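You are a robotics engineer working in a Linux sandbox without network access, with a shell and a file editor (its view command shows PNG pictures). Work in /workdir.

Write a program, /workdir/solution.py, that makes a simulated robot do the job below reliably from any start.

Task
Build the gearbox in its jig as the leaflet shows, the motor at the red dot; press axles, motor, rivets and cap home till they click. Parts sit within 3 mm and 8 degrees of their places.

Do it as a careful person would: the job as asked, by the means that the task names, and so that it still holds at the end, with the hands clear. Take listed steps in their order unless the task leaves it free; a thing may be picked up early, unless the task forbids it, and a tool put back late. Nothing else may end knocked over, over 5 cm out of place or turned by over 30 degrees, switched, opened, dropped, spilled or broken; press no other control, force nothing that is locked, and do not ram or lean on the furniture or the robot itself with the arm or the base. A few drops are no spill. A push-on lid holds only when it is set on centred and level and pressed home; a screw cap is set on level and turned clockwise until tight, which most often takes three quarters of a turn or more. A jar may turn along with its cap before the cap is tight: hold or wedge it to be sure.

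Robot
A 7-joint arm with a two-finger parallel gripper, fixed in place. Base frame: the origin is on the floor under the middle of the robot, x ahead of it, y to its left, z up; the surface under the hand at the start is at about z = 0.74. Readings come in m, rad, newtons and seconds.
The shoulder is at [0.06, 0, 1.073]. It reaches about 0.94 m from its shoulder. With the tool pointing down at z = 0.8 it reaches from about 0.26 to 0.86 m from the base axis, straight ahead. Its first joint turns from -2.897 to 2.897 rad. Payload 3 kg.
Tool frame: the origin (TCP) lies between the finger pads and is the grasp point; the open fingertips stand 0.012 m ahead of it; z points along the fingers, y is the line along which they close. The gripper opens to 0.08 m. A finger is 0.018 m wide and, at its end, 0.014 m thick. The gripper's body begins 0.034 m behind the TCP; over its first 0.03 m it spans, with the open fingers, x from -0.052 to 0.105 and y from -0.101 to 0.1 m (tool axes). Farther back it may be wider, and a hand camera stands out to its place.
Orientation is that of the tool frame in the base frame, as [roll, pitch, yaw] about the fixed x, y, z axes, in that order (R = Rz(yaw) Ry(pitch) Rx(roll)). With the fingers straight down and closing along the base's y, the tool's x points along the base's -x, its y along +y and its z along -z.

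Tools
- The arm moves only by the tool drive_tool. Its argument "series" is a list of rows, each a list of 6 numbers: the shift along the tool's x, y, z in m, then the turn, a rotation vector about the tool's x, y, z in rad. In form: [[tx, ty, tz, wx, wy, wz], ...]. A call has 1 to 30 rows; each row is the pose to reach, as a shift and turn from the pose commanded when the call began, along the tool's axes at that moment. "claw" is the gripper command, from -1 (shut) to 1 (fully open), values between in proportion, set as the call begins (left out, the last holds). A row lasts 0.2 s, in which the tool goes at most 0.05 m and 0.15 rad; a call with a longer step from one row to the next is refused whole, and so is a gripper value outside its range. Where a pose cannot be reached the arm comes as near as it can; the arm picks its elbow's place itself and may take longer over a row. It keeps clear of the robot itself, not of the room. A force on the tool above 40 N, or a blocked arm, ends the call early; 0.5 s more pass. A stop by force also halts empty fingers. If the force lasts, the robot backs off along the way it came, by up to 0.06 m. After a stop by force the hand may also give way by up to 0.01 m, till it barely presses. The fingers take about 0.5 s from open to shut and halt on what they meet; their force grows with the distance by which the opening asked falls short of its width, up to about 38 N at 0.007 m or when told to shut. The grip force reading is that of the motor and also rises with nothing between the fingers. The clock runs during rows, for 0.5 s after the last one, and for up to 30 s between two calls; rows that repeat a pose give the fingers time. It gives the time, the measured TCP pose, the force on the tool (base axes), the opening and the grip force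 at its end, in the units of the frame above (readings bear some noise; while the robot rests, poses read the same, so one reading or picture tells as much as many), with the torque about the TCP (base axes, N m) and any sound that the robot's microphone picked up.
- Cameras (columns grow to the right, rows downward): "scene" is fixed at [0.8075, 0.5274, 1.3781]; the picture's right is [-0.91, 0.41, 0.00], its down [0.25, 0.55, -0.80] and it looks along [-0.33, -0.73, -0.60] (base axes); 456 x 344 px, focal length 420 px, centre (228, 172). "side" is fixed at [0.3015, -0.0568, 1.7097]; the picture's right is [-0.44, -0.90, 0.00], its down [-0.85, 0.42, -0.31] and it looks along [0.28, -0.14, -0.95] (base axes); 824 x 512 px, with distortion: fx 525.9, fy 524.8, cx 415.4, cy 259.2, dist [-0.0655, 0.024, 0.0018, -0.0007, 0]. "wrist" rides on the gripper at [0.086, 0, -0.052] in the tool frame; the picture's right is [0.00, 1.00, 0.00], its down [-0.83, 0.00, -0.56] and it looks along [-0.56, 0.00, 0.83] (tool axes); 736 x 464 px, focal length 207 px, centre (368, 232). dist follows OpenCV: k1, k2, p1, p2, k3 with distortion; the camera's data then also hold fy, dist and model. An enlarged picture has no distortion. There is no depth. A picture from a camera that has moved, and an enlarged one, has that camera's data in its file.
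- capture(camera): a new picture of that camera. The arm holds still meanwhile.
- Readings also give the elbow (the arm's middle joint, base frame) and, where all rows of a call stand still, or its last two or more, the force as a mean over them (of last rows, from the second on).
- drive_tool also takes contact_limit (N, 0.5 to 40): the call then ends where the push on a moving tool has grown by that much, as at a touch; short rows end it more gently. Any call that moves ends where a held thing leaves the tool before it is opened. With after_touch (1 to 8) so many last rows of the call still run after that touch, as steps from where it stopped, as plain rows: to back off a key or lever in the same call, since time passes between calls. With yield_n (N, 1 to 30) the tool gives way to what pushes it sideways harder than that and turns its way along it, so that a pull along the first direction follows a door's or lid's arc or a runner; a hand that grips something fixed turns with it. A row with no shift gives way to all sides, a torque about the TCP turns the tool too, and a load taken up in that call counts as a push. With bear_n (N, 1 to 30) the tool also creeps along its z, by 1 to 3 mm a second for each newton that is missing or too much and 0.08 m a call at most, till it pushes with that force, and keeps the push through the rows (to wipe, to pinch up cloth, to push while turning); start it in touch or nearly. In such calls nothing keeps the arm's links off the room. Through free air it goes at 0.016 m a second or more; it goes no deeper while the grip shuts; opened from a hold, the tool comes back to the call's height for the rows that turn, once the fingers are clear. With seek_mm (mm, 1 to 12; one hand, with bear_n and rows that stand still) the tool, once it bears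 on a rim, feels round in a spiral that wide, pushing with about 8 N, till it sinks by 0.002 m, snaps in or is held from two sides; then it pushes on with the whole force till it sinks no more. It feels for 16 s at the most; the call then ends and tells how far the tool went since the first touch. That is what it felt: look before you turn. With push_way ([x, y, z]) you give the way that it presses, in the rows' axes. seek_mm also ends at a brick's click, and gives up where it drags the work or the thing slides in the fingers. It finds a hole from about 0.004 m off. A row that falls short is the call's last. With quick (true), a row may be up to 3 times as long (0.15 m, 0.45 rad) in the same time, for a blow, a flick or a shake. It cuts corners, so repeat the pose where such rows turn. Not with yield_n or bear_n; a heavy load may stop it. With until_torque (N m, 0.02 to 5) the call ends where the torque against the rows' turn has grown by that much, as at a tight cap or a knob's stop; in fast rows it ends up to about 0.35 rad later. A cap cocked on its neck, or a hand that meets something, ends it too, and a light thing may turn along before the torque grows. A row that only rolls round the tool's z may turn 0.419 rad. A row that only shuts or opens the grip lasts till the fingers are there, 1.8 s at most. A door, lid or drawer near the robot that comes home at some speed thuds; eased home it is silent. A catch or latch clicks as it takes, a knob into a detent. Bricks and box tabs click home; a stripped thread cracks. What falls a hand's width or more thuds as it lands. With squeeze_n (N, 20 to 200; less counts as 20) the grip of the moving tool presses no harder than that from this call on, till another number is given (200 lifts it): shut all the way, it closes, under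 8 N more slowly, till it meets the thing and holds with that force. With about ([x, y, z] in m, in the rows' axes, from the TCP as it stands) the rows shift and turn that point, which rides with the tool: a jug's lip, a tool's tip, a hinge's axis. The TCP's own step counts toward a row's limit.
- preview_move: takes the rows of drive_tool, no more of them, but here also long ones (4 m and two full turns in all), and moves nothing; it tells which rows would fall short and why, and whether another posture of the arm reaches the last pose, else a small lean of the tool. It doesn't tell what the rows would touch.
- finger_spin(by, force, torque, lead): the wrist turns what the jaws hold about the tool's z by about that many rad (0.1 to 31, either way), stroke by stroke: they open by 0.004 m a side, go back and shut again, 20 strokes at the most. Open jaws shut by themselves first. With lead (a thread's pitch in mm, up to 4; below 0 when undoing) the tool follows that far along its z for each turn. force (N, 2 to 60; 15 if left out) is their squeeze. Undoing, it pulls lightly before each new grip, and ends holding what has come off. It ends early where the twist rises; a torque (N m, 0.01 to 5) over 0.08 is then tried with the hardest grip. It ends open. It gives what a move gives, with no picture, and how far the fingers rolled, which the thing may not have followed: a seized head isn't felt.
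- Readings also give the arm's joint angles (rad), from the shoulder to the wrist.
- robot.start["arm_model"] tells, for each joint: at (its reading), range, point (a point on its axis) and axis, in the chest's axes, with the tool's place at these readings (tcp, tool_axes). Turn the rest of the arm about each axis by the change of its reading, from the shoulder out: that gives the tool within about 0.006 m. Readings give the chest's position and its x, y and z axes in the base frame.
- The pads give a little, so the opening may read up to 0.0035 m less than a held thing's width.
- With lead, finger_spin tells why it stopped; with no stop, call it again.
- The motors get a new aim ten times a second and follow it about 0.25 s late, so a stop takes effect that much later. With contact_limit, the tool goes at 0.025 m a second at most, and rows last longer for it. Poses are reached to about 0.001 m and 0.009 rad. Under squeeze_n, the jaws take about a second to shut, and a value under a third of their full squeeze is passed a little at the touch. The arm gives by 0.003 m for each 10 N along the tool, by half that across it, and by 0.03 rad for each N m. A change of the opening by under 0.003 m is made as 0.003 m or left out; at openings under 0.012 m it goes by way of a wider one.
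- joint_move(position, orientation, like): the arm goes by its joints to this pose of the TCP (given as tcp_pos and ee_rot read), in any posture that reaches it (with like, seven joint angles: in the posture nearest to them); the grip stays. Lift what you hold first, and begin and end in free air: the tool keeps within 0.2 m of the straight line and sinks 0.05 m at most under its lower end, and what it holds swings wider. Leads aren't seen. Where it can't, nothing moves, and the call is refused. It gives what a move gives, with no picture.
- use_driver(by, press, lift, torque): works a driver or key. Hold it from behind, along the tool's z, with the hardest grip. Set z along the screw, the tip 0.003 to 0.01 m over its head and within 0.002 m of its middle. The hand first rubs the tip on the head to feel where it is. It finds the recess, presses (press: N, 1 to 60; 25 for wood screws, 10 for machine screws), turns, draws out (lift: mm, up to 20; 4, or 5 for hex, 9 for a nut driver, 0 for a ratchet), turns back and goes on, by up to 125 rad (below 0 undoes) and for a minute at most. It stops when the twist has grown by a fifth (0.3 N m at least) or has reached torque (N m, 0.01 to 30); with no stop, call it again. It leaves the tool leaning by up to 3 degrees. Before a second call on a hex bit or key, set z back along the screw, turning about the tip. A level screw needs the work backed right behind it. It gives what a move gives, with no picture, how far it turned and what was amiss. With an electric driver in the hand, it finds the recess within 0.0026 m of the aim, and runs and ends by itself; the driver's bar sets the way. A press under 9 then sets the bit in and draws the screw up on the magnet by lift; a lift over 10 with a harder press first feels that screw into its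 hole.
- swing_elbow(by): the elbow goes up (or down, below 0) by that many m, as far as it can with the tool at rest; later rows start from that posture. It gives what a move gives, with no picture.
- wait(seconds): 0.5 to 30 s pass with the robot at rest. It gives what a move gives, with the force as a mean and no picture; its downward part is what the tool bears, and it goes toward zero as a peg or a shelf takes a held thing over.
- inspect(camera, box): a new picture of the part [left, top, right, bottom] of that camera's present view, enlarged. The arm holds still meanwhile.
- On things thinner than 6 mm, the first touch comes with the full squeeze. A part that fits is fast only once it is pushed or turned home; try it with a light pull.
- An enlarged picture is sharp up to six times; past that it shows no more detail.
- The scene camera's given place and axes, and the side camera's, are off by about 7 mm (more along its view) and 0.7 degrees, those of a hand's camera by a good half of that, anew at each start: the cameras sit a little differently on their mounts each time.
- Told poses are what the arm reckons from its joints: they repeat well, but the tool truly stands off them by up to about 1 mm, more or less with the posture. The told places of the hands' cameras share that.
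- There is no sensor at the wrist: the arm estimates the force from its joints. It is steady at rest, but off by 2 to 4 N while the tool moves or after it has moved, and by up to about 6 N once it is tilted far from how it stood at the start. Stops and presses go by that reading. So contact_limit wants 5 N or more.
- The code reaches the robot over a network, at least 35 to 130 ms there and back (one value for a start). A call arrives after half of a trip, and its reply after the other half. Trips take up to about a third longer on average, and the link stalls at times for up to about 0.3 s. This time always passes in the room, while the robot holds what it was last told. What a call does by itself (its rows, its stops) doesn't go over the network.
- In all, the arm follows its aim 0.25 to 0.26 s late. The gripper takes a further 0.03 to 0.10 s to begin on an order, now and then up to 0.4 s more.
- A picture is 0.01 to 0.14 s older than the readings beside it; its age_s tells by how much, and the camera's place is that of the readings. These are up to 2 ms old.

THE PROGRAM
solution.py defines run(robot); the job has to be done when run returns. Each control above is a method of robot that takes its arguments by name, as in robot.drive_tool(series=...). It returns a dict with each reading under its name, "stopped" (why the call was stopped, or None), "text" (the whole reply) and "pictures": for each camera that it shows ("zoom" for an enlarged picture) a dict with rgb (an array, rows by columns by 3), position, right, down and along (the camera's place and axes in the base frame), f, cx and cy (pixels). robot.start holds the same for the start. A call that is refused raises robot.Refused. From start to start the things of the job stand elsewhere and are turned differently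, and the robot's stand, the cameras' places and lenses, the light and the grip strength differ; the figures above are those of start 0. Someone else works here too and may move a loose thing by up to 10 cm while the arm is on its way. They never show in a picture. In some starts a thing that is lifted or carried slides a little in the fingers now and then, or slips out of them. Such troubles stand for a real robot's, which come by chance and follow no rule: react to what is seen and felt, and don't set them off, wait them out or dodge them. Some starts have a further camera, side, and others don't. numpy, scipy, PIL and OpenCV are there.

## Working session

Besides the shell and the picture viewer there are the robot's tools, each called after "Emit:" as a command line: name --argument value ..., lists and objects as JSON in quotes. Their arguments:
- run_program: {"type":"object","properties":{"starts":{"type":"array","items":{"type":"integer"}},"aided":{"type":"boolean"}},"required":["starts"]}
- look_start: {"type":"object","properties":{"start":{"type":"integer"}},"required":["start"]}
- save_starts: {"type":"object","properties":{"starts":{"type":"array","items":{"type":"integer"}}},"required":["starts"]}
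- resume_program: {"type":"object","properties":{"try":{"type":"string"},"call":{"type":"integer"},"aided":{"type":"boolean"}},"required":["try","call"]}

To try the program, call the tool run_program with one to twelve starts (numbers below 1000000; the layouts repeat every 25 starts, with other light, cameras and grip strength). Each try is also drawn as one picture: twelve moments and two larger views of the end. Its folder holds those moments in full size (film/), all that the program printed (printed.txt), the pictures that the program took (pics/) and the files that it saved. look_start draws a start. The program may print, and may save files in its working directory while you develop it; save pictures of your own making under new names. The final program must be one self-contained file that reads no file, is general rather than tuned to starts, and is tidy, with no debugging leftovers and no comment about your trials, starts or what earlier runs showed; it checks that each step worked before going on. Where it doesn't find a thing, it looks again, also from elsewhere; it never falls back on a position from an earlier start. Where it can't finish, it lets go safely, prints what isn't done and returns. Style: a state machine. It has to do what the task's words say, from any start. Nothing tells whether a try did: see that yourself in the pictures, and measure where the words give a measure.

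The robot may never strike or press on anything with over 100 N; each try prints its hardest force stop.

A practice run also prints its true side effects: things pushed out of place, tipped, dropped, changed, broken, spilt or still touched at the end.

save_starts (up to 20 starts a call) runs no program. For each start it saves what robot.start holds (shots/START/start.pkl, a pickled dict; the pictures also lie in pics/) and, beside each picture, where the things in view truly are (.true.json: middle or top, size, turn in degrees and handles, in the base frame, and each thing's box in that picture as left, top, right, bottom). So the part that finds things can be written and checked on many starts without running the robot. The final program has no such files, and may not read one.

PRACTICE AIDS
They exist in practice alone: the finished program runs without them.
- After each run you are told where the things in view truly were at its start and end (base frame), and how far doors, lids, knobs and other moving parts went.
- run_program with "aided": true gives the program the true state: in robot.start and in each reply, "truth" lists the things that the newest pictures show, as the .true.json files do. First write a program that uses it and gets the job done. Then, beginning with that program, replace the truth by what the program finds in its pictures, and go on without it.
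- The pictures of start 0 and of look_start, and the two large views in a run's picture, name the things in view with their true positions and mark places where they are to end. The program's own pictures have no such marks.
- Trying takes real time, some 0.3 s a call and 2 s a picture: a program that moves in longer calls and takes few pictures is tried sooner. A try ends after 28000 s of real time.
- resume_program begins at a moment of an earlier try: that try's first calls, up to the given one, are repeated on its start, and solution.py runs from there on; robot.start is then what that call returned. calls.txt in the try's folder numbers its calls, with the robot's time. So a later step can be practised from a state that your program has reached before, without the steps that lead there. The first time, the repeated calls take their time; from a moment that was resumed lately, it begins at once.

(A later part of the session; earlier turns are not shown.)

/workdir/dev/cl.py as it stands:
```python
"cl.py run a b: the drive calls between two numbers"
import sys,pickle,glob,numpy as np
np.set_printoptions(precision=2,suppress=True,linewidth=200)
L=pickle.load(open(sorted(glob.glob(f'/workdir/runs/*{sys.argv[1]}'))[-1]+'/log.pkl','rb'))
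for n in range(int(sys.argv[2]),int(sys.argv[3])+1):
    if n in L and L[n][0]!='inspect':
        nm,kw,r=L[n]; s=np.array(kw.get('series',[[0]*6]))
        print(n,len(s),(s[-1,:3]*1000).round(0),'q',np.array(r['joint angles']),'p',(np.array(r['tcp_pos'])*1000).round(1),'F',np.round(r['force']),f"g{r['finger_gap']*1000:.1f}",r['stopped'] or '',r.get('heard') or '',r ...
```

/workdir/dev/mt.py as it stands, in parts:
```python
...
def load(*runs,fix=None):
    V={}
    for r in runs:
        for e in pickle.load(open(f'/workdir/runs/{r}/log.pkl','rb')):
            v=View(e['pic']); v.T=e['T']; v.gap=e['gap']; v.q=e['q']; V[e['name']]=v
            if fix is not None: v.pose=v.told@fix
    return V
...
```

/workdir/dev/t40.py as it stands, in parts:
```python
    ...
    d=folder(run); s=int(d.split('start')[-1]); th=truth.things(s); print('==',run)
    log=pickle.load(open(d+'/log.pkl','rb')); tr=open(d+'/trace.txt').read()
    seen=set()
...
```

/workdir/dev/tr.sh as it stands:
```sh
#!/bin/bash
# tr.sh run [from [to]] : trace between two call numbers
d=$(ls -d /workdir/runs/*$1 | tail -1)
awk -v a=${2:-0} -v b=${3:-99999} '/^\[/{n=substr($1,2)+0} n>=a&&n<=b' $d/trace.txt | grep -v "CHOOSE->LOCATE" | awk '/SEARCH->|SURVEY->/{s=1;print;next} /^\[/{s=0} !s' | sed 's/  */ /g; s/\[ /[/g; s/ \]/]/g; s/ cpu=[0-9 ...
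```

```bash
cd /workdir && cat src/e_arm.py src/f_plan.py
```

```text
# ---------------------------------------------------------------- the arm

DOWN = np.diag([-1.0, 1.0, -1.0])


def turn_matrices(axis, angles):
    K = np.cross(np.eye(3), axis)
    return np.eye(3) + np.sin(angles)[:, None, None] * K + (1 - np.cos(angles))[:, None, None] * (K @ K)


def tool_axes(yaw, lean=(0.0, 0.0, 0.0)):
    """The fingers point down, with the camera on the side of -x turned by yaw; then the tool turns by lean."""
    return rot(lean) @ rot(EZ * yaw) @ DOWN


def yaw_and_lean(R):
    across = np.cross(-EZ, R[:3, 2])
    lean = unit(across) * angle_between(-EZ, R[:3, 2])
    return heading(rot(-lean) @ R[:3, :3] @ DOWN), lean


class Kinematics:
    """The arm's joints, from the model that the robot gives of itself."""

    def __init__(self, start):
        model = start["arm_model"]
        chest = pose(start["chest position"], np.array(start["chest axes"]).T)
        self.rest = np.array(model["at"])
        self.limits = np.array(model["range"])
        self.points = apply(chest, model["point"])
        self.axes = unit(np.array(model["axis"]) @ chest[:3, :3].T)
        self.tool = chest @ pose(model["tcp"], Rotation.from_matrix(np.array(model["tool_axes"]).T).as_matrix())
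        self.shoulder = self.points[0]

    def forward(self, q):
        """The tool's axes and place, and each joint's point and axis, for rows of joint angles."""
        R, p = np.tile(np.eye(3), (len(q), 1, 1)), np.zeros((len(q), 3))
        points, axes = [], []
        for point, axis, angles in zip(self.points, self.axes, (q - self.rest).T):
            points.append(R @ point + p)
            axes.append(R @ axis)
            R = R @ turn_matrices(axis, angles)
            p = points[-1] - R @ point
        return R @ self.tool[:3, :3], R @ self.tool[:3, 3] + p, np.stack(points, 1), np.stack(axes, 1)

    def bearing(self, p):
        return np.arctan2(p[..., 1] - self.shoulder[1], p[..., 0] - self.shoulder[0])

    def solve(self, goals):
        """Joint angles with the elbow up, their least distance from a limit, and the joints' points."""
        goals = np.asarray(goals)
        bearing = self.bearing(goals[:, :3, 3] - 0.2 * goals[:, :3, 2])
        q = np.tile([0.0, 0.5, 0.0, 1.7, 0.0, 0.95, 0.0], (len(goals), 1))
        q[:, 0] = bearing
        q[:, 6] = bearing - np.arctan2(-goals[:, 1, 0] - goals[:, 0, 1], goals[:, 1, 1] - goals[:, 0, 0])
        free = [0, 1, 3, 4, 5, 6]
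        for _ in range(16):
            R, p, points, axes = self.forward(q)
            miss = np.hstack([goals[:, :3, 3] - p,
                              0.3 * Rotation.from_matrix(goals[:, :3, :3] @ R.transpose(0, 2, 1)).as_rotvec()])
            J = np.concatenate([np.cross(axes, p[:, None] - points), 0.3 * axes], 2)[:, free]
            step = np.linalg.solve(J @ J.transpose(0, 2, 1) + 1e-4 * np.eye(6), J @ miss[..., None])[..., 0]
            q[:, free] += step / np.maximum(1, np.abs(step).max(1, keepdims=True) / 0.4)
            q[:, 3] = np.maximum(q[:, 3], 0.5)
        middle = self.limits.mean(1)
        q = middle + wrap(q - middle)
        room = np.minimum(q - self.limits[:, 0], self.limits[:, 1] - q).min(1)
        room = np.minimum(room, q[:, 3] - 0.55)
        return q, np.where(np.linalg.norm(miss, axis=1) < 1e-3, room, -1.0), points


class Arm:
    """Moves the tool through poses in the base frame and keeps track of the pose that it aims at."""

    def __init__(self, robot):
        self.robot = robot
        self.joints = Kinematics(robot.start)
        self.reading = robot.start
        self.aim = self.pose
        self.doubt = 1.0        # the aim's variance as a share of one reading's
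        self.asked = self.gap   # the opening that was last asked for
        self.clicked = False    # whether a part has snapped in since this was last cleared
        self.popped = False     # whether a part has come out of its snap since then

    @property
    def pose(self):
        return pose(self.reading["tcp_pos"], Rotation.from_euler("xyz", self.reading["ee_rot"]).as_matrix())

    @property
    def gap(self):
        return self.reading["finger_gap"]

    def drive(self, poses, gap=None, loaded=False, **options):
        """One call through the poses; tells why it was stopped, if it was."""
        steps = [inv(self.aim) @ T for T in poses]
        if gap is not None:
            self.asked = gap
            options["claw"] = float(np.clip(gap / 0.04 - 1, -1, 1))
        self.reading = self.robot.drive_tool(series=[[*S[:3, 3], *rotvec(S)] for S in steps], **options)
        for sound in re.findall("snap|click|pop", str(self.reading.get("heard"))):
            self.popped |= sound == "pop" and not self.clicked
            self.clicked = sound != "pop"
        stopped, now = self.reading["stopped"], self.pose
        pressed = loaded or "contact_limit" in options
        self.doubt += (distance(self.aim[:3, 3], poses[-1][:3, 3]) / 0.22) ** 2
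        if not stopped and not pressed and self.off(poses[-1]) > 1:
            stopped = "fell short"
        if stopped:
            self.aim, self.doubt = now, 2.0
        elif pressed:
            self.aim = poses[-1]
        else:
            share = self.doubt / (self.doubt + 1)
            error = np.r_[now[:3, 3] - poses[-1][:3, 3], rotvec(now @ inv(poses[-1]))]
            self.aim, self.doubt = nudged(poses[-1], share * error), share + 0.03
        return stopped

    def off(self, T):
        """How far the tool stands from a pose, as a share of what is usual at most."""
        now = self.pose
        return max(distance(now[:3, 3], T[:3, 3]) / (3 * MM), np.linalg.norm(rotvec(now @ inv(T))) / (1.5 * DEG))

    def follow(self, poses, **options):
        poses = [T for a, b in zip([self.aim, *poses], poses) for T in line_between(a, b, 0.045)]
        while poses:
            turned = np.cumsum([np.linalg.norm(rotvec(inv(a) @ b)) for a, b in zip([self.aim] + poses, poses)])
            count = min(30, int((turned < 2.8).sum()))
            stopped = self.drive(poses[:count], **options)
            if stopped:
                return stopped
            poses = line_between(self.aim, poses[count], 0.045) + poses[count + 1:] if poses[count:] else []
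        return None

    def path(self, goals, speed=0.04):
        """Evenly timed poses from the present aim through the goals, setting off and arriving gently."""
        stations = [self.aim, *goals]
        q = self.joints.solve(stations)[0]
        q[0] = self.reading["joint angles"]
        knots = []
        for T, angles in zip(stations, q):
            yaw, lean = yaw_and_lean(T)
            unwound = angles[0] + angles[2] - angles[6]
            offset = T[:3, 3] - self.joints.shoulder
            knots.append([math.hypot(*offset[:2]), self.joints.bearing(T[:3, 3]), offset[2],
                          unwound + wrap(yaw - unwound), *lean[:2]])
        knots = np.array(knots)
        change = np.diff(knots, axis=0)
        shift = np.hypot(np.hypot(change[:, 0], change[:, 2]), change[:, 1] * np.maximum(knots[1:, 0], knots[:-1, 0]))
        turn = np.abs(change[:, 3]) + np.linalg.norm(change[:, 4:], axis=1)
        rows = np.maximum(np.maximum(shift / speed, turn / 0.135), 1e-3)
        times = np.r_[0, np.cumsum(rows)]
        count = math.ceil(times[-1])
        even = np.linspace(0, times[-1], count + 1)
        eased = np.convolve(np.r_[0, even, times[-1], times[-1]], [0.25, 0.5, 0.25], "valid")
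        poses = []
        for t in eased:
            reach, bearing, height, yaw, *lean = (np.interp(t, times, column) for column in knots.T)
            poses.append(pose(self.joints.shoulder + reach * direction(bearing) + height * EZ, tool_axes(yaw, (*lean, 0))))
        return poses

    def move(self, *goals, speed=0.04, rest=0, **options):
        poses = self.path(goals, speed)
        return self.follow(poses + poses[-1:] * rest, **options)

    def creep(self, goal, limit=8.0, step=1.0 * MM):
        """Goes straight to a pose in short rows; stops at a touch."""
        return self.follow(line_between(self.aim, goal, step), contact_limit=limit)

    @property
    def contorted(self):
        """Whether the elbow has swung far out or the wrist has flipped over."""
        q = self.reading["joint angles"]
        return abs(q[2]) > 1.1 or q[5] < 0.05 and abs(q[4]) > 1.1

    @property
    def wrist_bend(self):
        """The turn of the tool that would straighten a wrist which is bent backward."""
        q = np.array([self.reading["joint angles"]])
        return self.joints.forward(q)[3][0, 5] * max(-q[0, 5], 0.0)

    def unwind(self, T):
        """Goes to a pose by the joints, into the usual posture. Tells whether it could."""
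        try:
            self.reading = self.robot.joint_move(position=T[:3, 3].tolist(), like=self.joints.solve([T])[0][0].tolist(),
                                                 orientation=Rotation.from_matrix(T[:3, :3]).as_euler("xyz").tolist())
        except self.robot.Refused:
            return False
        self.aim, self.doubt = self.pose, 2.0
        return not self.reading["stopped"]

    def press(self, force, travel):
        """Presses down till it clicks, has gone so far or bears with the force; then takes the load off.

        Under a load the tool gives way upward and outward, so the aim goes down and inward.
        """
        start, top, unloaded = self.aim, self.pose[2, 3], self.reading["force"][2]
        inward = -direction(self.joints.bearing(start[:3, 3]))
        depth = sunk = 0.0
        for _ in range(9):
            missing = force - (self.reading["force"][2] - unloaded)
            if missing < 1.5 or self.clicked or sunk > travel:
                break
            depths = depth + min(0.35 * missing, 4.0) * MM * np.array([0.3, 0.65, 1, 1])
            if self.drive([moved(start, 0.25 * (d - sunk) * inward - d * EZ) for d in depths], loaded=True):
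                return top - self.pose[2, 3]
            depth, sunk = depths[-1], top - self.pose[2, 3]
        self.drive([moved(start, -sunk * EZ)] * 2, loaded=True)
        return sunk

    def grip(self, gap):
        return self.drive([self.aim], gap=gap, loaded=True)


# ---------------------------------------------------------------- room for the hand

def skin(sections, spacing):
    """Points over a body whose sections across z are rectangles (z, x0, x1, y0, y1); the first one is its face."""
    sections = np.array(sections, float)
    points = []
    for i, (a, b) in enumerate(zip(sections, sections[1:])):
        for t in np.linspace(0, 1, math.ceil(abs(b[0] - a[0]) / (1.5 * spacing)) + 1)[min(i, 1):]:
            z, x0, x1, y0, y1 = a + t * (b - a)
            xs, ys = (np.linspace(lo, hi, math.ceil(abs(hi - lo) / spacing) + 1) for lo, hi in ((x0, x1), (y0, y1)))
            points += [(x, y, z) for x in xs for y in ys
                       if z == sections[0, 0] or x in (xs[0], xs[-1]) or y in (ys[0], ys[-1])]
    return np.array(points) * MM


def finger_points(shut, opened):
    """The space that both fingers sweep between two openings (mm)."""
    inner, outer = shut / 2, opened / 2
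    one = np.vstack([skin([(12, -9, 9, inner, outer + 14), (-2, -9, 9, inner, outer + 18)], 3.5),
                     skin([(-8, -10, 10, inner, outer + 21), (-20, -10.5, 10.5, inner, outer + 26)], 6)])
    return np.vstack([one, one * (1, -1, 1)])


BODY = np.vstack([
    skin([(-36, -20, 20, -98, 98), (-50, -22, 22, -102, 102)], 11),
    skin([(-70, -26, 26, -104, 104), (-126, -33, 33, -104, 104)], 26),
    skin([(-45, -52, -20, -19, 19), (-85, -52, -20, -19, 19)], 11),
    skin([(-49, 86, 93, -14, 14), (-59, 72, 105, -14, 14), (-72, 70, 111, -14, 14), (-90, 50, 100, -14, 14)], 11),
    *(circle(14) * 58 * MM - EZ * depth * MM for depth in range(120, 300, 35))])
SIGHT = np.linspace((25, 0, -8), (80, 0, -48), 10) * MM     # from the camera to the fingers
WRIST_BALL = 75 * MM * np.vstack([circle(8), circle(6) * 0.7 - 0.7 * EZ, -EZ])


class Relief:
    """The height of everything round a place, widened by each of some margins."""

    def __init__(self, heights, origin, cell, margins):
        self.origin, self.cell = origin, cell
        self.maps = [cv2.dilate(heights, disc(margin * MM / cell)) for margin in margins]

    def room(self, points):
        """For each margin, by how much the rows of points stay above everything."""
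        cells = ((points[..., :2] - self.origin) / self.cell + 0.5).astype(np.int32).clip(0, len(self.maps[0]) - 1)
        index = cells[..., 1] * len(self.maps[0]) + cells[..., 0]
        return [(points[..., 2] - heights.ravel()[index]).min(-1) for heights in self.maps]


def carried(tools, points):
    return points.astype(np.float32) @ tools[:, :3, :3].transpose(0, 2, 1).astype(np.float32) + \
        tools[:, None, :3, 3].astype(np.float32)


class Site:
    """Rates poses of the tool near one place: how well the arm reaches them and how much room the hand has."""

    def __init__(self, joints, near, far, failed):
        self.joints, self.near, self.far, self.failed = joints, near, far, failed

    def reach(self, tools):
        keys = np.round(np.hstack([tools[:, :3, 3] / (8 * MM), tools[:, :3, 1:3].reshape(-1, 6) * 40]))
        _, chosen, back = np.unique(keys, axis=0, return_index=True, return_inverse=True)
        q, room, points = self.joints.solve(tools[chosen])
        balls = np.concatenate([(points[:, 5] + t * (points[:, 3] - points[:, 5]))[:, None] + WRIST_BALL
                                for t in (0.0, 0.25, 0.5)], 1)
        cost = (np.maximum(0.35 - room, 0) / 0.25) ** 2 + (np.maximum(np.abs(q[:, 4]) - 1.7, 0) / 0.5) ** 2
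        return np.where((room > 0.06) & (self.far.room(balls)[0] > 0), cost, np.inf)[back.ravel()]

    def body(self, tools):
        tight, wide = self.far.room(carried(tools, BODY))
        cost = 0.4 * (wide < 2.4 * MM) + 0.4 * np.maximum(1 - tight / (8 * MM), 0)
        cost += 1.5 * (self.far.room(carried(tools, SIGHT))[0] < 0)
        return np.where(tight > 2.4 * MM, cost, np.inf)

    def fingers(self, tools, points):
        rooms = np.array(self.near.room(carried(tools, points))) < 0.6 * MM
        return np.where(rooms[0], np.inf, 0.8 * rooms[1] + 0.3 * rooms[2])

    def aloft(self, tools, points):
        return np.where(self.far.room(carried(tools, points))[1] > 10 * MM, 0.0, np.inf)

    def rate(self, tools, points, aloft=False):
        shape = tools.shape[:-2]
        tools = tools.reshape(-1, 4, 4)
        tilt = np.arccos(np.clip(-tools[:, 2, 2], -1, 1))
        bearing = self.joints.bearing(tools[:, :3, 3])
        turned = 1 + tools[:, 0, 0] * np.cos(bearing) + tools[:, 1, 0] * np.sin(bearing)
        cost = np.where(tilt < 60 * DEG, 0.6 * (tilt / (30 * DEG)) ** 2 + 0.12 * turned, np.inf)
        for T in self.failed:
            near = np.linalg.norm(tools[:, :3, 3] - T[:3, 3], axis=1) < 0.045
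            cost += 2.5 * near * ((tools[:, :3, :3] * T[:3, :3]).sum((1, 2)) > 1 + 2 * math.cos(20 * DEG))
        for test in (self.reach, self.body, lambda rows: (self.aloft if aloft else self.fingers)(rows, points)):
            left = np.isfinite(cost)
            if left.any():
                cost[left] += test(tools[left])
        return cost.reshape(shape)


# ---------------------------------------------------------------- grasps

OPENING = 6.0           # by how many mm the fingers stand wider than a part
LEANS = np.array([0, 4, 8, 12, 16, 20, 25, 30, 34, 38, 42, 45, 48, 50, 52]) * DEG
PAD_CORNERS = np.array([(x, 0, z) for x in (-9, 9) for z in (12, -6)]) * MM


@dataclass
class Grasp:
    cost: float
    tool: np.ndarray        # where the tool takes the part
    part: np.ndarray        # the part's pose at that moment
    width: float
    rough: bool = False         # good only to move the part to a free spot
    goal: object = None
    spot: np.ndarray = None     # the part's pose when it is let go, or set down to rake
    end: np.ndarray = None      # its pose when it has raked


def tilt_of(T):
    return angle_between(T[:3, 2], EZ)


def spins(centre, count):
    """Turns about the upright line through a point."""
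    return np.array([pose(centre) @ flat_pose(0, 0, 0, a) @ pose(-centre) for a in np.arange(count) * 2 * math.pi / count])


def settled(kind, T, within=5):
    """A part's pose, stood plumb where it is so within some degrees; a round one with its y level."""
    middle, axis = at(T, z=kind.height / 2), T[:3, 2]
    if abs(axis[2]) > math.cos(within * DEG) and not kind.length:
        axis = EZ * np.sign(axis[2])
    return pose(middle - axis * kind.height / 2 * MM, frame_along(axis, -EZ if kind.round else T[:3, 0]))


def lies_thin(kind, T):
    """Whether the fingers have to touch the ground to get hold of a part."""
    return kind is AXLE and abs(T[2, 2]) < 0.2


def closings(kind, T):
    """The ways to close on a part: direction, width, the points that the pads may meet, their weight, a cost."""
    zs = np.arange(kind.band[0] + 0.25, kind.band[1], 0.5)
    line = np.outer(zs, EZ) * MM
    share = 0.5 / min(9.0, kind.band[1] - kind.band[0])
    plumb = abs(T[2, 2]) > math.cos(5 * DEG)
    if kind.length:
        strip = np.vstack([line + EX * x * MM for x in np.arange(-kind.length / 2, kind.length / 2, 2)])
        ways = [(T[:3, 1], kind.width, strip, share / 8, 0.0)]
    elif kind is MOTOR and plumb:
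        ways = [(T[:3, :3] @ direction(a * DEG), 20, line, share, c) for a, c in ((90, 0.0), (65, 0.4), (115, 0.4))]
        ways.append((T[:3, 0], 14.5, line, share, 0.2))
    elif kind is MOTOR:
        across = unit(np.cross(EZ, T[:3, 2]))
        ways = [(across, 20, line, share, 0.0) if abs(across @ T[:3, 1]) > 0.75 else (T[:3, 0], 14.5, line, share, 0.3)]
    elif lies_thin(kind, T):
        ways = [(T[:3, 1], kind.width, line - 1.2 * MM * EX, 4 * share, 0.0)]
    else:
        ways = [(T[:3, 1], kind.width, line, share, 0.0)]
    if abs(T[2, 2]) < 0.35 and not kind.length and not kind.shelf and kind is not AXLE:
        face = np.vstack([circle(12) * r * MM for r in (0.6, 1.4)]) + EZ * kind.height / 2 * MM
        ways.append((T[:3, 2], kind.height, face, 1 / 24, 1.5))
    if kind.round and plumb:
        return ways
    return [(side * way[0], *way[1:]) for way in ways for side in SIDES]


def holds(kind, T, closing, patch, weight, least=0.25):
    """Poses of the tool that close along one direction on a part, and the cost of each for its grip."""
    patch = apply(T, patch)
    middle = patch.mean(0)
    base = frame_along(np.cross(np.cross(closing, -EZ), closing), np.cross(closing, -EZ))
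    ahead, down = base[:, 0], base[:, 2]
    lowest = (apply(T, kind.shape.corners) @ down).max()
    if kind.shelf and T[2, 2] > 0.99:
        lowest = at(T, z=kind.shelf) @ down
    span = np.abs((patch - middle) @ ahead).max() / MM
    shifts = np.arange(-60, 61, 10.0) if kind.length else np.arange(-24, 24.1, 1.5)
    shifts = shifts[np.abs(shifts) < span + (0 if kind.length else 7)]
    rises = np.r_[-4, -2, 0.8, 1.6, 2.6, 4, 5.5, 7, 8.5, np.arange(10, 28, 2)]
    tools = []
    for lean in np.r_[-LEANS[:0:-1], LEANS]:
        R = base @ rot(EY * lean)
        corners = PAD_CORNERS @ R.T
        centre = R @ np.array([-5.5 * np.sin(2 * lean), 0, 7]) * MM
        for shift, rise in itertools.product(shifts, rises):
            depth = lowest - rise * MM - (corners @ down).max() - middle @ down
            tools.append(pose(middle + ahead * (shift * MM - centre @ ahead) + down * depth, R))
    tools = np.array(tools)
    seen = np.einsum("hpi,hij->hpj", patch - tools[:, None, :3, 3], tools[:, :3, :3]) / MM
    inside = np.minimum(np.minimum(9 - np.abs(seen[..., 0]), 12 - seen[..., 2]), seen[..., 2] + 6)
    cover = np.clip(inside / 2, 0, 1) * weight
    share = cover.sum(1)
    contact = (cover[..., None] * seen).sum(1) / np.maximum(share, 1e-9)[:, None]
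    cost = 3 * (1 - np.minimum(share, 1)) ** 2 + 0.3 * (contact[:, 0] / 6) ** 2 + 0.2 * ((contact[:, 2] - 6) / 6) ** 2
    body = np.einsum("hpi,hij->hpj", apply(T, kind.shape.corners) - tools[:, None, :3, 3], tools[:, :3, :3]) / MM
    good = (share > least) & (body[..., 2].min(1) > -31)
    if kind.length:
        cost += (((tools[:, :3, 3] - middle) @ ahead) / (40 * MM)) ** 2
    if kind.shelf:
        good &= ((carried(tools, PAD_CORNERS) - T[:3, 3]) @ T[:3, 2]).min(1) > (kind.shelf + 0.6) * MM
    return tools[good], cost[good]


def ways_to_take(kind, T, site):
    """For each way of closing, the holds that have room, cheapest first."""
    kind = WHEEL if kind is GEAR and T[2, 2] < -0.7 else kind
    T = settled(kind, T)
    turns = spins(T[:3, 3], 24 if kind.round and abs(T[2, 2]) > 0.9999 else 1)
    for closing, width, patch, weight, extra in closings(kind, T):
        tools, cost = holds(kind, T, closing, patch, weight)
        if len(tools):
            rated = site.rate(turns @ tools[:, None], finger_points(width, width + OPENING))
            cost = cost + extra + rated.min(1) + (closing[2] / 0.2) ** 2
            best = rated.argmin(1)
            order = [i for i in np.argsort(cost) if np.isfinite(cost[i])]
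            yield [Grasp(cost[i], turns[best[i]] @ tools[i], turns[best[i]] @ T, width) for i in order]


def rough_ways(kind, T, site, slant):
    """Holds that leave the part's pose in the hand in doubt: the case by a post, a small part askew.

    The line along which the fingers close rises by slant (degrees), which gets the hand into a corner.
    """
    if kind is CASE and not slant:
        for place in POSTS:
            for grasps in ways_to_take(POST, T @ pose(np.r_[place, 0] * MM), site):
                yield [Grasp(g.cost, g.tool, T, g.width, True) for g in grasps]
    elif not kind.length and (slant or tilt_of(T) > 5 * DEG):
        corners = apply(T, kind.shape.corners)
        corners = corners[kind.shape.corners[:, 2] > kind.shelf * MM] if kind.shelf and tilt_of(T) < 5 * DEG else corners
        for angle in np.arange(0, 360, 15) * DEG:
            closing = unit(direction(angle) + EZ * math.tan(slant * DEG))
            across = corners @ closing
            centre = at(T, z=kind.height / 2)
            centre[2] = max(centre[2], corners[:, 2].max() - 5 * MM) if slant else centre[2]
            centre += closing * ((across.max() + across.min()) / 2 - centre @ closing)
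            patch = apply(inv(T), centre + np.array(list(itertools.product((-1, 1), repeat=3))) * MM)
            tools, cost = holds(kind, T, closing, patch, 1 / 8, 0.8)
            width = np.ptp(across) / MM
            if len(tools):
                cost = cost + site.rate(tools, finger_points(width, width + OPENING))
                yield [Grasp(cost[i], tools[i], T, width, True) for i in np.argsort(cost) if np.isfinite(cost[i])]


def cheapest_move(ways, goal, site, best=None):
    """The grasp, and the pose among a goal's, that together cost least, or else the best so far."""
    for grasps in ways:
        for start in range(0, len(grasps), 40):
            batch = grasps[start:start + 40]
            if best and batch[0].cost + goal.costs.min() >= best.cost:
                break
            width = batch[0].width
            in_part = np.array([inv(g.part) @ g.tool for g in batch])
            fingers = finger_points(width, width + OPENING - 2)
            cost = site.rate(goal.poses @ in_part[:, None], fingers) + goal.costs
            if goal.ends is not None:
                cost += site.rate(goal.ends @ in_part[:, None], fingers)
            cost += np.array([g.cost for g in batch])[:, None]
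            i, j = np.unravel_index(cost.argmin(), cost.shape)
            if cost[i, j] < (best.cost if best else np.inf):
                end = None if goal.ends is None else goal.ends[j]
                best = replace(batch[i], cost=cost[i, j], goal=goal, spot=goal.poses[j], end=end)
    return best
```

```bash
cd /workdir && python dev/cl.py 033_start15 186 236 | cut -c1-260; W=200 dev/tr.sh 033_start15 180 260
```

```text
188 5 [2. 1. 7.] q [ 0.62  0.76  0.34  1.84 -0.39  0.29 -0.13] p [453.4 569.6 806.8] F [-1. -1.  0.] g9.7   
189 9 [ 3.  0. 10.] q [ 0.62  0.78  0.32  1.83 -0.39  0.27 -0.13] p [453.5 569.6 795.8] F [ 1. -2.  3.] g9.7   
190 1 [0. 0. 0.] q [ 0.61  0.79  0.34  1.83 -0.39  0.27 -0.14] p [453.6 569.6 796.1] F [-1. -1.  0.] g14.7  pop 
191 6 [ -8.  -1. -24.] q [ 0.59  0.73  0.36  1.85 -0.37  0.31 -0.14] p [453.5 569.7 821.2] F [-1. -2. -1.] g14.7   
194 9 [-28.  38. -20.] q [ 0.79  0.76  0.29  1.57 -0.26  0.85  0.21] p [422.1 599.8 847.9] F [-3. -2. -1.] g14.7   
196 7 [  0. -90.  -0.] q [ 0.67  0.76  0.27  1.57 -0.25  0.85  0.07] p [496.  548.  847.7] F [-2. -0.  1.] g14.7   
198 9 [10. 45. 35.] q [ 0.65  0.81  0.37  1.61 -0.38  0.8  -0.38] p [453.4 566.  812.5] F [ 0. -2.  1.] g9.3   
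200 3 [-2.  0. 10.] q [ 0.66  0.83  0.36  1.6  -0.38  0.78 -0.38] p [453.  567.4 802.9] F [-3. -2.  1.] g9.3   
201 8 [ 0.  0. 15.] q [ 0.66  0.86  0.35  1.59 -0.39  0.76 -0.38] p [452.7 566.7 787.5] F [-2.  1.  1.] g9.3   
202 1 [0. 0. 0.] q [ 0.66  0.86  0.35  1.59 -0.39  0.76 -0.38] p [452.7 566.7 787.5] F [-1. -1.  1.] g1.6   
203 1 [-0. -0.  0.] q [ 0.66  0.86  0.35  1.59 -0.39  0.76 -0.38] p [452.7 566.6 787.5] F [-1. -1.  1.] g1.6   
204 4 [1. 1. 4.] q [ 0.66  0.86  0.35  1.59 -0.39  0.76 -0.38] p [452.8 566.7 787.3] F [-2. -0. 10.] g1.6   
205 4 [1. 1. 4.] q [ 0.66  0.86  0.35  1.59 -0.4   0.76 -0.38] p [452.9 566.9 787.2] F [-4. -1. 16.] g1.6   
206 4 [1. 1. 4.] q [ 0.66  0.86  0.35  1.59 -0.39  0.75 -0.38] p [453.  567.5 787.2] F [-2. -0. 19.] g1.6   
207 4 [1. 1. 4.] q [ 0.66  0.86  0.35  1.6  -0.4   0.74 -0.38] p [452.7 567.8 785.6] F [-3. -1. 23.] g1.8   
208 4 [0. 0. 4.] q [ 0.66  0.86  0.35  1.6  -0.4   0.74 -0.38] p [452.7 567.8 785.5] F [-4. -1. 30.] g1.8   
209 4 [0. 0. 1.] q [ 0.66  0.86  0.35  1.6  -0.4   0.74 -0.38] p [452.8 567.9 785.5] F [-4. -2. 32.] g1.8   
210 2 [ -4.  -3. -19.] q [ 0.66  0.86  0.35  1.59 -0.39  0.76 -0.39] p [452.7 567.4 786.1] F [-1.  1.  2.] g1.6   
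211 1 [0. 0. 0.] q [ 0.66  0.86  0.35  1.59 -0.39  0.76 -0.39] p [452.7 567.2 786.1] F [-1. -0.  2.] g7.5   
212 6 [  0.   0. -25.] q [ 0.65  0.82  0.37  1.61 -0.38  0.79 -0.39] p [452.6 567.  810.4] F [-2. -0. -1.] g7.5   
215 5 [ 2. -0. -2.] q [ 0.65  0.81  0.37  1.61 -0.38  0.79 -0.4 ] p [453.3 565.6 812.5] F [-1. -0. -1.] g7.5   
217 3 [-1.  0. 10.] q [ 0.65  0.83  0.36  1.6  -0.38  0.78 -0.39] p [452.7 567.  803.1] F [-1. -0.  2.] g7.5   
218 8 [ 0. -0. 15.] q [ 0.66  0.86  0.36  1.59 -0.39  0.76 -0.39] p [452.5 566.9 788.3] F [-2. -1.  1.] g7.5   
219 1 [0. 0. 0.] q [ 0.66  0.86  0.35  1.59 -0.39  0.76 -0.38] p [452.6 566.9 788.4] F [-3. -0.  2.] g1.6   
220 1 [-0. -0.  0.] q [ 0.66  0.86  0.35  1.59 -0.39  0.76 -0.38] p [452.6 566.9 788.3] F [-3. -0.  2.] g1.6   
221 4 [1. 1. 4.] q [ 0.66  0.86  0.35  1.6  -0.39  0.76 -0.38] p [452.7 566.9 788.2] F [-3. -2.  9.] g1.6   
222 4 [1. 1. 4.] q [ 0.66  0.86  0.35  1.6  -0.39  0.75 -0.38] p [452.7 567.  788.1] F [-3. -2. 15.] g1.6   
223 4 [1. 1. 4.] q [ 0.66  0.86  0.35  1.6  -0.39  0.74 -0.38] p [452.8 567.3 788. ] F [-4. -2. 22.] g1.6   
224 4 [1. 1. 4.] q [ 0.66  0.86  0.35  1.6  -0.39  0.73 -0.37] p [452.5 567.  785.9] F [-1.  0. 23.] g1.6   
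225 4 [0. 0. 4.] q [ 0.66  0.86  0.35  1.6  -0.39  0.73 -0.37] p [452.7 567.2 785.8] F [-2. -2. 30.] g1.6   
226 4 [0. 0. 1.] q [ 0.66  0.86  0.35  1.6  -0.39  0.73 -0.37] p [452.8 567.3 785.8] F [-2. -2. 32.] g1.6   
227 4 [0. 0. 1.] q [ 0.66  0.86  0.35  1.6  -0.4   0.73 -0.37] p [452.8 567.3 785.8] F [-2. -1. 33.] g1.6   
228 2 [ -4.  -3. -20.] q [ 0.66  0.86  0.35  1.59 -0.39  0.75 -0.38] p [452.7 567.  786. ] F [-2. -0.  2.] g1.6   
229 1 [0. 0. 0.] q [ 0.66  0.86  0.35  1.6  -0.39  0.75 -0.39] p [452.3 566.2 784.9] F [-2. -0.  0.] g9.6   
230 6 [  0.   0. -25.] q [ 0.65  0.81  0.37  1.61 -0.38  0.78 -0.39] p [452.6 566.2 810.2] F [-2. -3. -1.] g9.6   
233 9 [ 17. -43. -36.] q [ 0.68  0.76  0.27  1.57 -0.25  0.85  0.07] p [495.2 549.5 845.9] F [-1. -1. -2.] g9.6   
235 7 [-0. 90. -0.] q [ 0.8   0.76  0.28  1.57 -0.26  0.85  0.21] p [421.2 600.7 845.9] F [-0. -2.  0.] g9.6   
[184] CARRY->ALIGN white gear b=[-25.32 54.15 18.7] t0 t=336
[185] ALIGN->INSERT white gear b=[-257.63 -99.27 59.63] t0 seat[1.15 29.65 0.38] t=339
 register met=0.72 d=[0.06 -0.56 -0.35] r=-0.17
 hand 0.79 0.68 0.53 0.51 0.48 0.37 0.45 0.79 d=[-0.2 0.1 -0.41] r=[-1.22 -1.9 0.45]
[188] INSERT->RELEASE white gear b=[-257.63 -99.27 59.63] t0 seat[1.15 29.65 0.38] t=341
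[189] RELEASE->CHECK white gear b=[-257.48 -100.28 41.71] t0 seat[0.28 11.73 0.24] t=344
 #190 ['claw=-0.6375'] pop p=[453.6 569.6 796.1] F=[-1. -1. 0.] 
[191] CHECK->CHOOSE white gear b=[-257.2 -100.34 29.98] t0 seat[0. 0. 0.] t=344
 register met=0.72 d=[0.17 -0.34 -0.39] r=-0.04
 fit white gear met=0.95 d=[-0.27 0.06 0.13] r=[-0.02 -0.01 -0.11]
 fit white gear met=0.95 d=[-0.27 0.04 -2.34] r=[-0.01 -0.06 -0.11]
 fit white gear met=0.38 d=[-0.23 0.04 -0.85] r=[-1.49 1.65 0.02]
 fit white gear met=0.34 d=[-0.26 0.07 -0.88] r=[-2.31 1.1 -0.07]
 fit white gear met=0.32 d=[-0.14 0.02 -0.36] r=[-0.31 0.66 0.06]
 fit white gear met=0.30 d=[-0.11 -0.01 -0.73] r=[0.08 1.04 0.06]
[193] LOCATE->PLAN axle b=[-257.3 -100.36 28.74] t0 seat[0.1 0.01 0.] t=352
 register met=0.64 d=[0.11 -0.14 -0.02] r=-0.09
 identify axle score=0.50 d=[-0.09 0.05 0.01] tilt=0
[197] PLAN->PICK axle b=[-257.3 -100.36 28.74] t0 seat[0.1 0.01 0.] goal=home cost=0.2 w=3.0 rough=False tilt 0->0 lift=0.0 mid=[-0. 0. 19.5] t=352
[197] PICK->INSERT axle b=[-257.3 -100.36 28.74] t0 seat[0.1 0.01 0.] gap=1.6 t=363
 fit axle met=0.82 d=[-0.09 1.64 0.2] r=[-0.03 0.07 -0.]
[202] INSERT->PRESS axle b=[-257.3 -100.36 28.74] t0 seat[0.1 0.01 0.] t=364
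[203] PRESS->RELEASE axle b=[-257.3 -100.36 28.74] t0 seat[0.1 0.01 0.] t=373
 #204 [] p=[452.8 566.7 787.3] F=[-2. -0. 10.] 
 #205 [] p=[452.9 566.9 787.2] F=[-4. -1. 16.] 
 #206 [] p=[453. 567.5 787.2] F=[-2. -0. 19.] 
 #207 [] p=[452.7 567.8 785.6] F=[-3. -1. 23.] 
 #208 [] p=[452.7 567.8 785.5] F=[-4. -1. 30.] 
 #209 [] p=[452.8 567.9 785.5] F=[-4. -2. 32.] 
[210] RELEASE->CHECK axle b=[-259.25 -98.94 27.54] t0 seat[2.48 -1.2 0.18] t=375
[212] CHECK->PLAN axle b=[-257.23 -100.36 28.96] t0 seat[0.04 0.23 0.14] t=375
 register met=0.74 d=[0.41 -0.1 -0.12] r=-0.14
 fit axle met=0.88 d=[-0.04 0. 0.23] r=[0.14 -0.02 -0.]
[214] PLAN->PICK axle b=[-257.23 -100.36 28.96] t0 seat[0.04 0.23 0.14] goal=home cost=0.2 w=3.0 rough=False tilt 0->0 lift=0.0 mid=[0. -0. 19.5] t=375
[214] PICK->INSERT axle b=[-257.23 -100.36 28.96] t0 seat[0.04 0.23 0.14] gap=1.6 t=385
 fit axle met=0.79 d=[-0.18 1.17 0.1] r=[-0.03 0.06 0.]
[219] INSERT->PRESS axle b=[-257.23 -100.36 28.96] t0 seat[0.04 0.23 0.14] t=386
[220] PRESS->RELEASE axle b=[-257.23 -100.36 28.96] t0 seat[0.04 0.23 0.14] t=396
 #221 [] p=[452.7 566.9 788.2] F=[-3. -2. 9.] 
 #222 [] p=[452.7 567. 788.1] F=[-3. -2. 15.] 
 #223 [] p=[452.8 567.3 788.] F=[-4. -2. 22.] 
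 #224 [] p=[452.5 567. 785.9] F=[-1. 0. 23.] 
 #225 [] p=[452.7 567.2 785.8] F=[-2. -2. 30.] 
 #226 [] p=[452.8 567.3 785.8] F=[-2. -2. 32.] 
 #227 [] p=[452.8 567.3 785.8] F=[-2. -1. 33.] 
[228] RELEASE->CHECK axle b=[-258.43 -99.67 26.66] t0 seat[1.4 -2.07 0.17] t=399
[230] CHECK->LOCATE axle b=[-258.43 -99.67 26.66] t0 seat[1.4 -2.07 0.17] t=399
 register met=0.69 d=[0.33 -0.26 -0.03] r=-0.24
 fit axle met=0.31 d=[0.07 -0. -0.05] r=[0.06 0.3 -0.]
[232] LOCATE->CHOOSE axle b=[-257.2 -100.34 28.73] t0 seat[0. 0. 0.] t=404
 register met=0.87 d=[0.42 -0.24 0.11] r=-0.15
 identify axle score=0.53 d=[0.35 -1.3 2.17] tilt=0
[236] LOCATE->PLAN output gear b=[107.64 53.49 22.68] t0 t=413
 identify output gear score=0.78 d=[-0.77 0.65 1.31] tilt=0
[240] PLAN->PICK output gear b=[107.64 53.49 22.68] t0 goal=seat cost=1.3 w=7.8 rough=False tilt 30->30 lift=7.5 mid=[2.34 -0. 11.8] t=413
[240] PICK->CARRY output gear b=[107.64 53.49 22.68] t0 gap=7.0 t=429
 fit output gear met=0.87 d=[0.91 0.16 0.47] r=[0.05 -0.04 0.11]
[246] CARRY->ALIGN output gear b=[107.64 53.49 22.68] t0 t=432
[247] ALIGN->INSERT output gear b=[-232.94 -100.35 71.25] t0 seat[0.27 24.52 0.2] t=434
 register met=0.68 d=[0.31 -0.18 -0.12] r=-0.21
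 hand 0.78 0.82 0.60 0.59 0.52 0.39 0.43 0.78 d=[-0.29 0.01 -0.41] r=[-0.08 -1.87 0.08]
[250] INSERT->RELEASE output gear b=[-232.94 -100.35 71.25] t0 seat[0.27 24.52 0.2] t=437
[251] RELEASE->CHECK output gear b=[-232.8 -100.49 54.22] t0 seat[0.42 7.49 0.23] t=439
[253] CHECK->CHOOSE output gear b=[-233.21 -100.37 46.73] t0 seat[0. 0. 0.] t=439
 register met=0.73 d=[0.37 -0.18 -0.45] r=-0.23
 fit output gear met=0.88 d=[-0.02 0.01 -0.01] r=[0.22 -0.15 0.05]
 fit output gear met=0.88 d=[-0.03 -0.01 -2.45] r=[0.13 -0.1 -0.07]
 fit output gear met=0.43 d=[-0.04 -0.07 -0.24] r=[-1.73 0.91 -0.02]
 fit output gear met=0.37 d=[-0.06 0.05 -0.77] r=[-1.45 0.14 0.01]
[255] LOCATE->PLAN motor b=[-164.3 -29.18 10.88] t77 t=445
 identify motor score=0.74 d=[0.84 0.84 -0.51] tilt=77
[259] PLAN->PICK motor b=[-164.3 -29.18 10.88] t77 goal=lying cost=10.4 w=20.0 rough=False tilt 8->18 lift=11.2 mid=[-4.17 -0. 10.42] t=445
[259] PICK->CARRY motor b=[-164.3 -29.18 10.88] t77 gap=18.6 t=465
 fit motor met=0.76 d=[-1. -0.77 0.08] r=[0. -0.37 -0.18]
```

```bash
cd /workdir/dev && cat pv.py | head -40; python pv.py 033_start15 213 216 231 232 234; ls /workdir/runs/033_start15 /workdir/runs/033_start15/film; cat /workdir/runs/033_start15/printed.txt | tail -20
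```

```text
"pv.py run call...: the pictures of these calls (or the next picture after), brightened"
from rp import *
d=folder(sys.argv[1]); R=Replay(d,0); ims=[]
for n in map(int,sys.argv[2:]):
    k=min(k for k in R.files if k>=n); im=cv2.imread(R.files[k]); g=min(3,190/np.percentile(im,95))
    im=np.uint8(np.clip(im*g,0,255)); cv2.putText(im,str(k),(5,25),0,0.8,(0,255,255),2); ims.append(im)
tile(ims,min(3,len(ims)) if len(ims)!=4 else 2,w=560 if len(ims)>4 else 700)
/workdir/runs/033_start15:
calls.txt
film
film.png
log.pkl
pics
printed.txt
snaps
solution.py
start.pkl
trace.txt

/workdir/runs/033_start15/film:
00_0s.png
01_58s.png
02_100s.png
03_131s.png
04_188s.png
05_286s.png
06_402s.png
07_582s.png
08_803s.png
09_938s.png
10_1097s.png
11_1232s.png
The gearbox is built.
built 20 cpu 239 {'SEARCH': 2, 'LOCATE': 34, 'PICK': 36, 'PRESS': 12}
```

View /workdir/m.png

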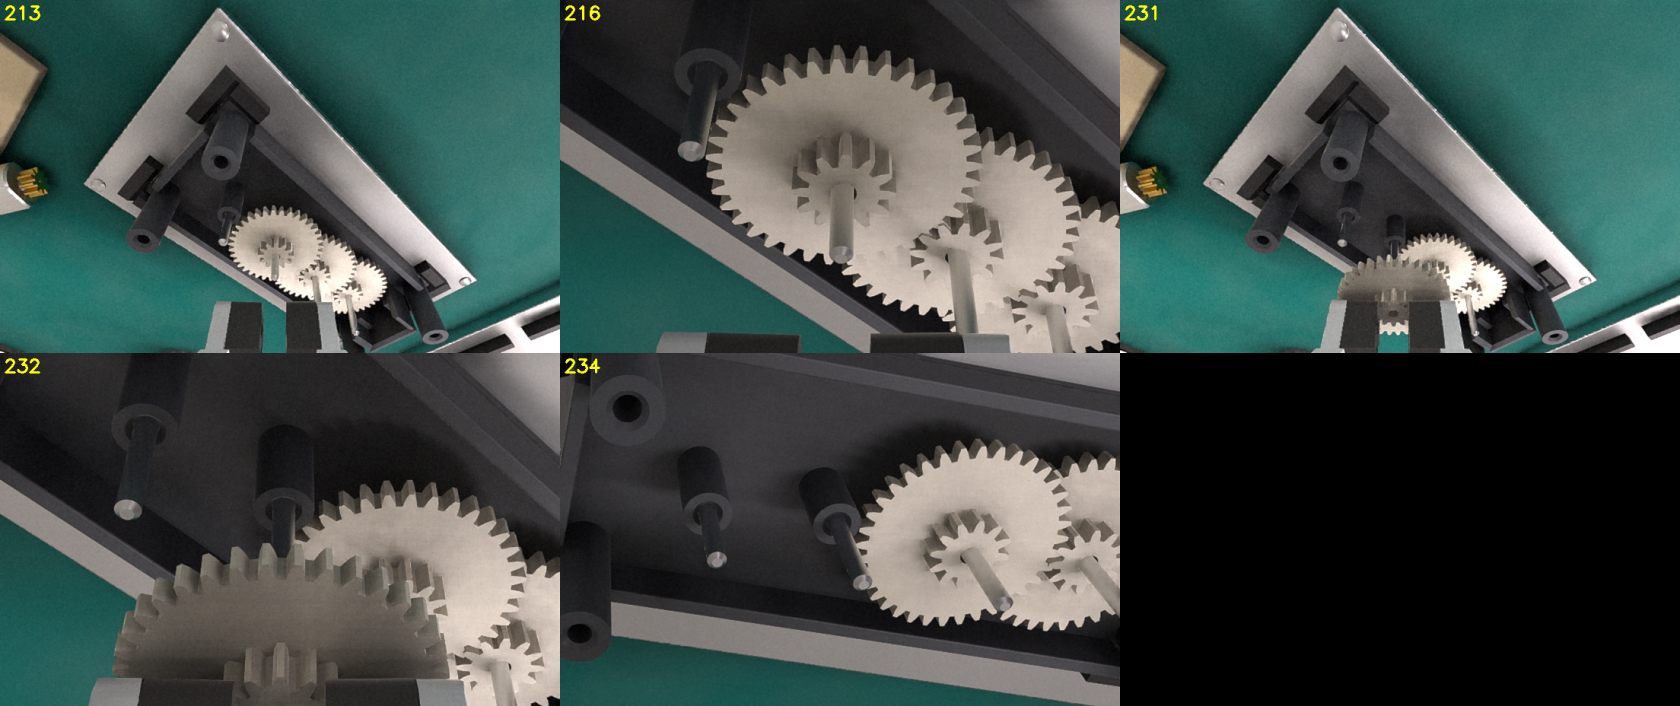

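```bash
cd /workdir && for r in runs/02[5-9]_* runs/03[0-9]_*; do grep -H -B3 -A1 " pop" $r/trace.txt 2>/dev/null | grep -E "pop|->" | cut -c1-210 | sed 's/runs\///; s/\/trace.txt//' ; done | head -120; python - <<'E'
import pickle
L=pickle.load(open('/workdir/runs/033_start15/log.pkl','rb'))
print(type(L),len(L)); 
for e in L[188:191]:
    print(str(e)[:1500]); print()
E
```

```text
033_start15-[188] INSERT->RELEASE white gear b=[-257.63  -99.27   59.63] t0 seat[ 1.15 29.65  0.38] q3=0.32 cpu=0.0 t=341
033_start15-[189] RELEASE->CHECK white gear b=[-257.48 -100.28   41.71] t0 seat[ 0.28 11.73  0.24] q3=0.36 cpu=0.0 t=344
033_start15:    #190 ['claw=-0.6375']  pop p=[453.6 569.6 796.1] F=[-1. -1.  0.] 
033_start15-[191] CHECK->CHOOSE white gear b=[-257.2  -100.34   29.98] t0 seat[0. 0. 0.] q3=0.36 cpu=2.9 t=344
<class 'dict'> 724Traceback (most recent call last):
  File "<stdin>", line 4, in <module>
KeyError: slice(188, 191, None)
```

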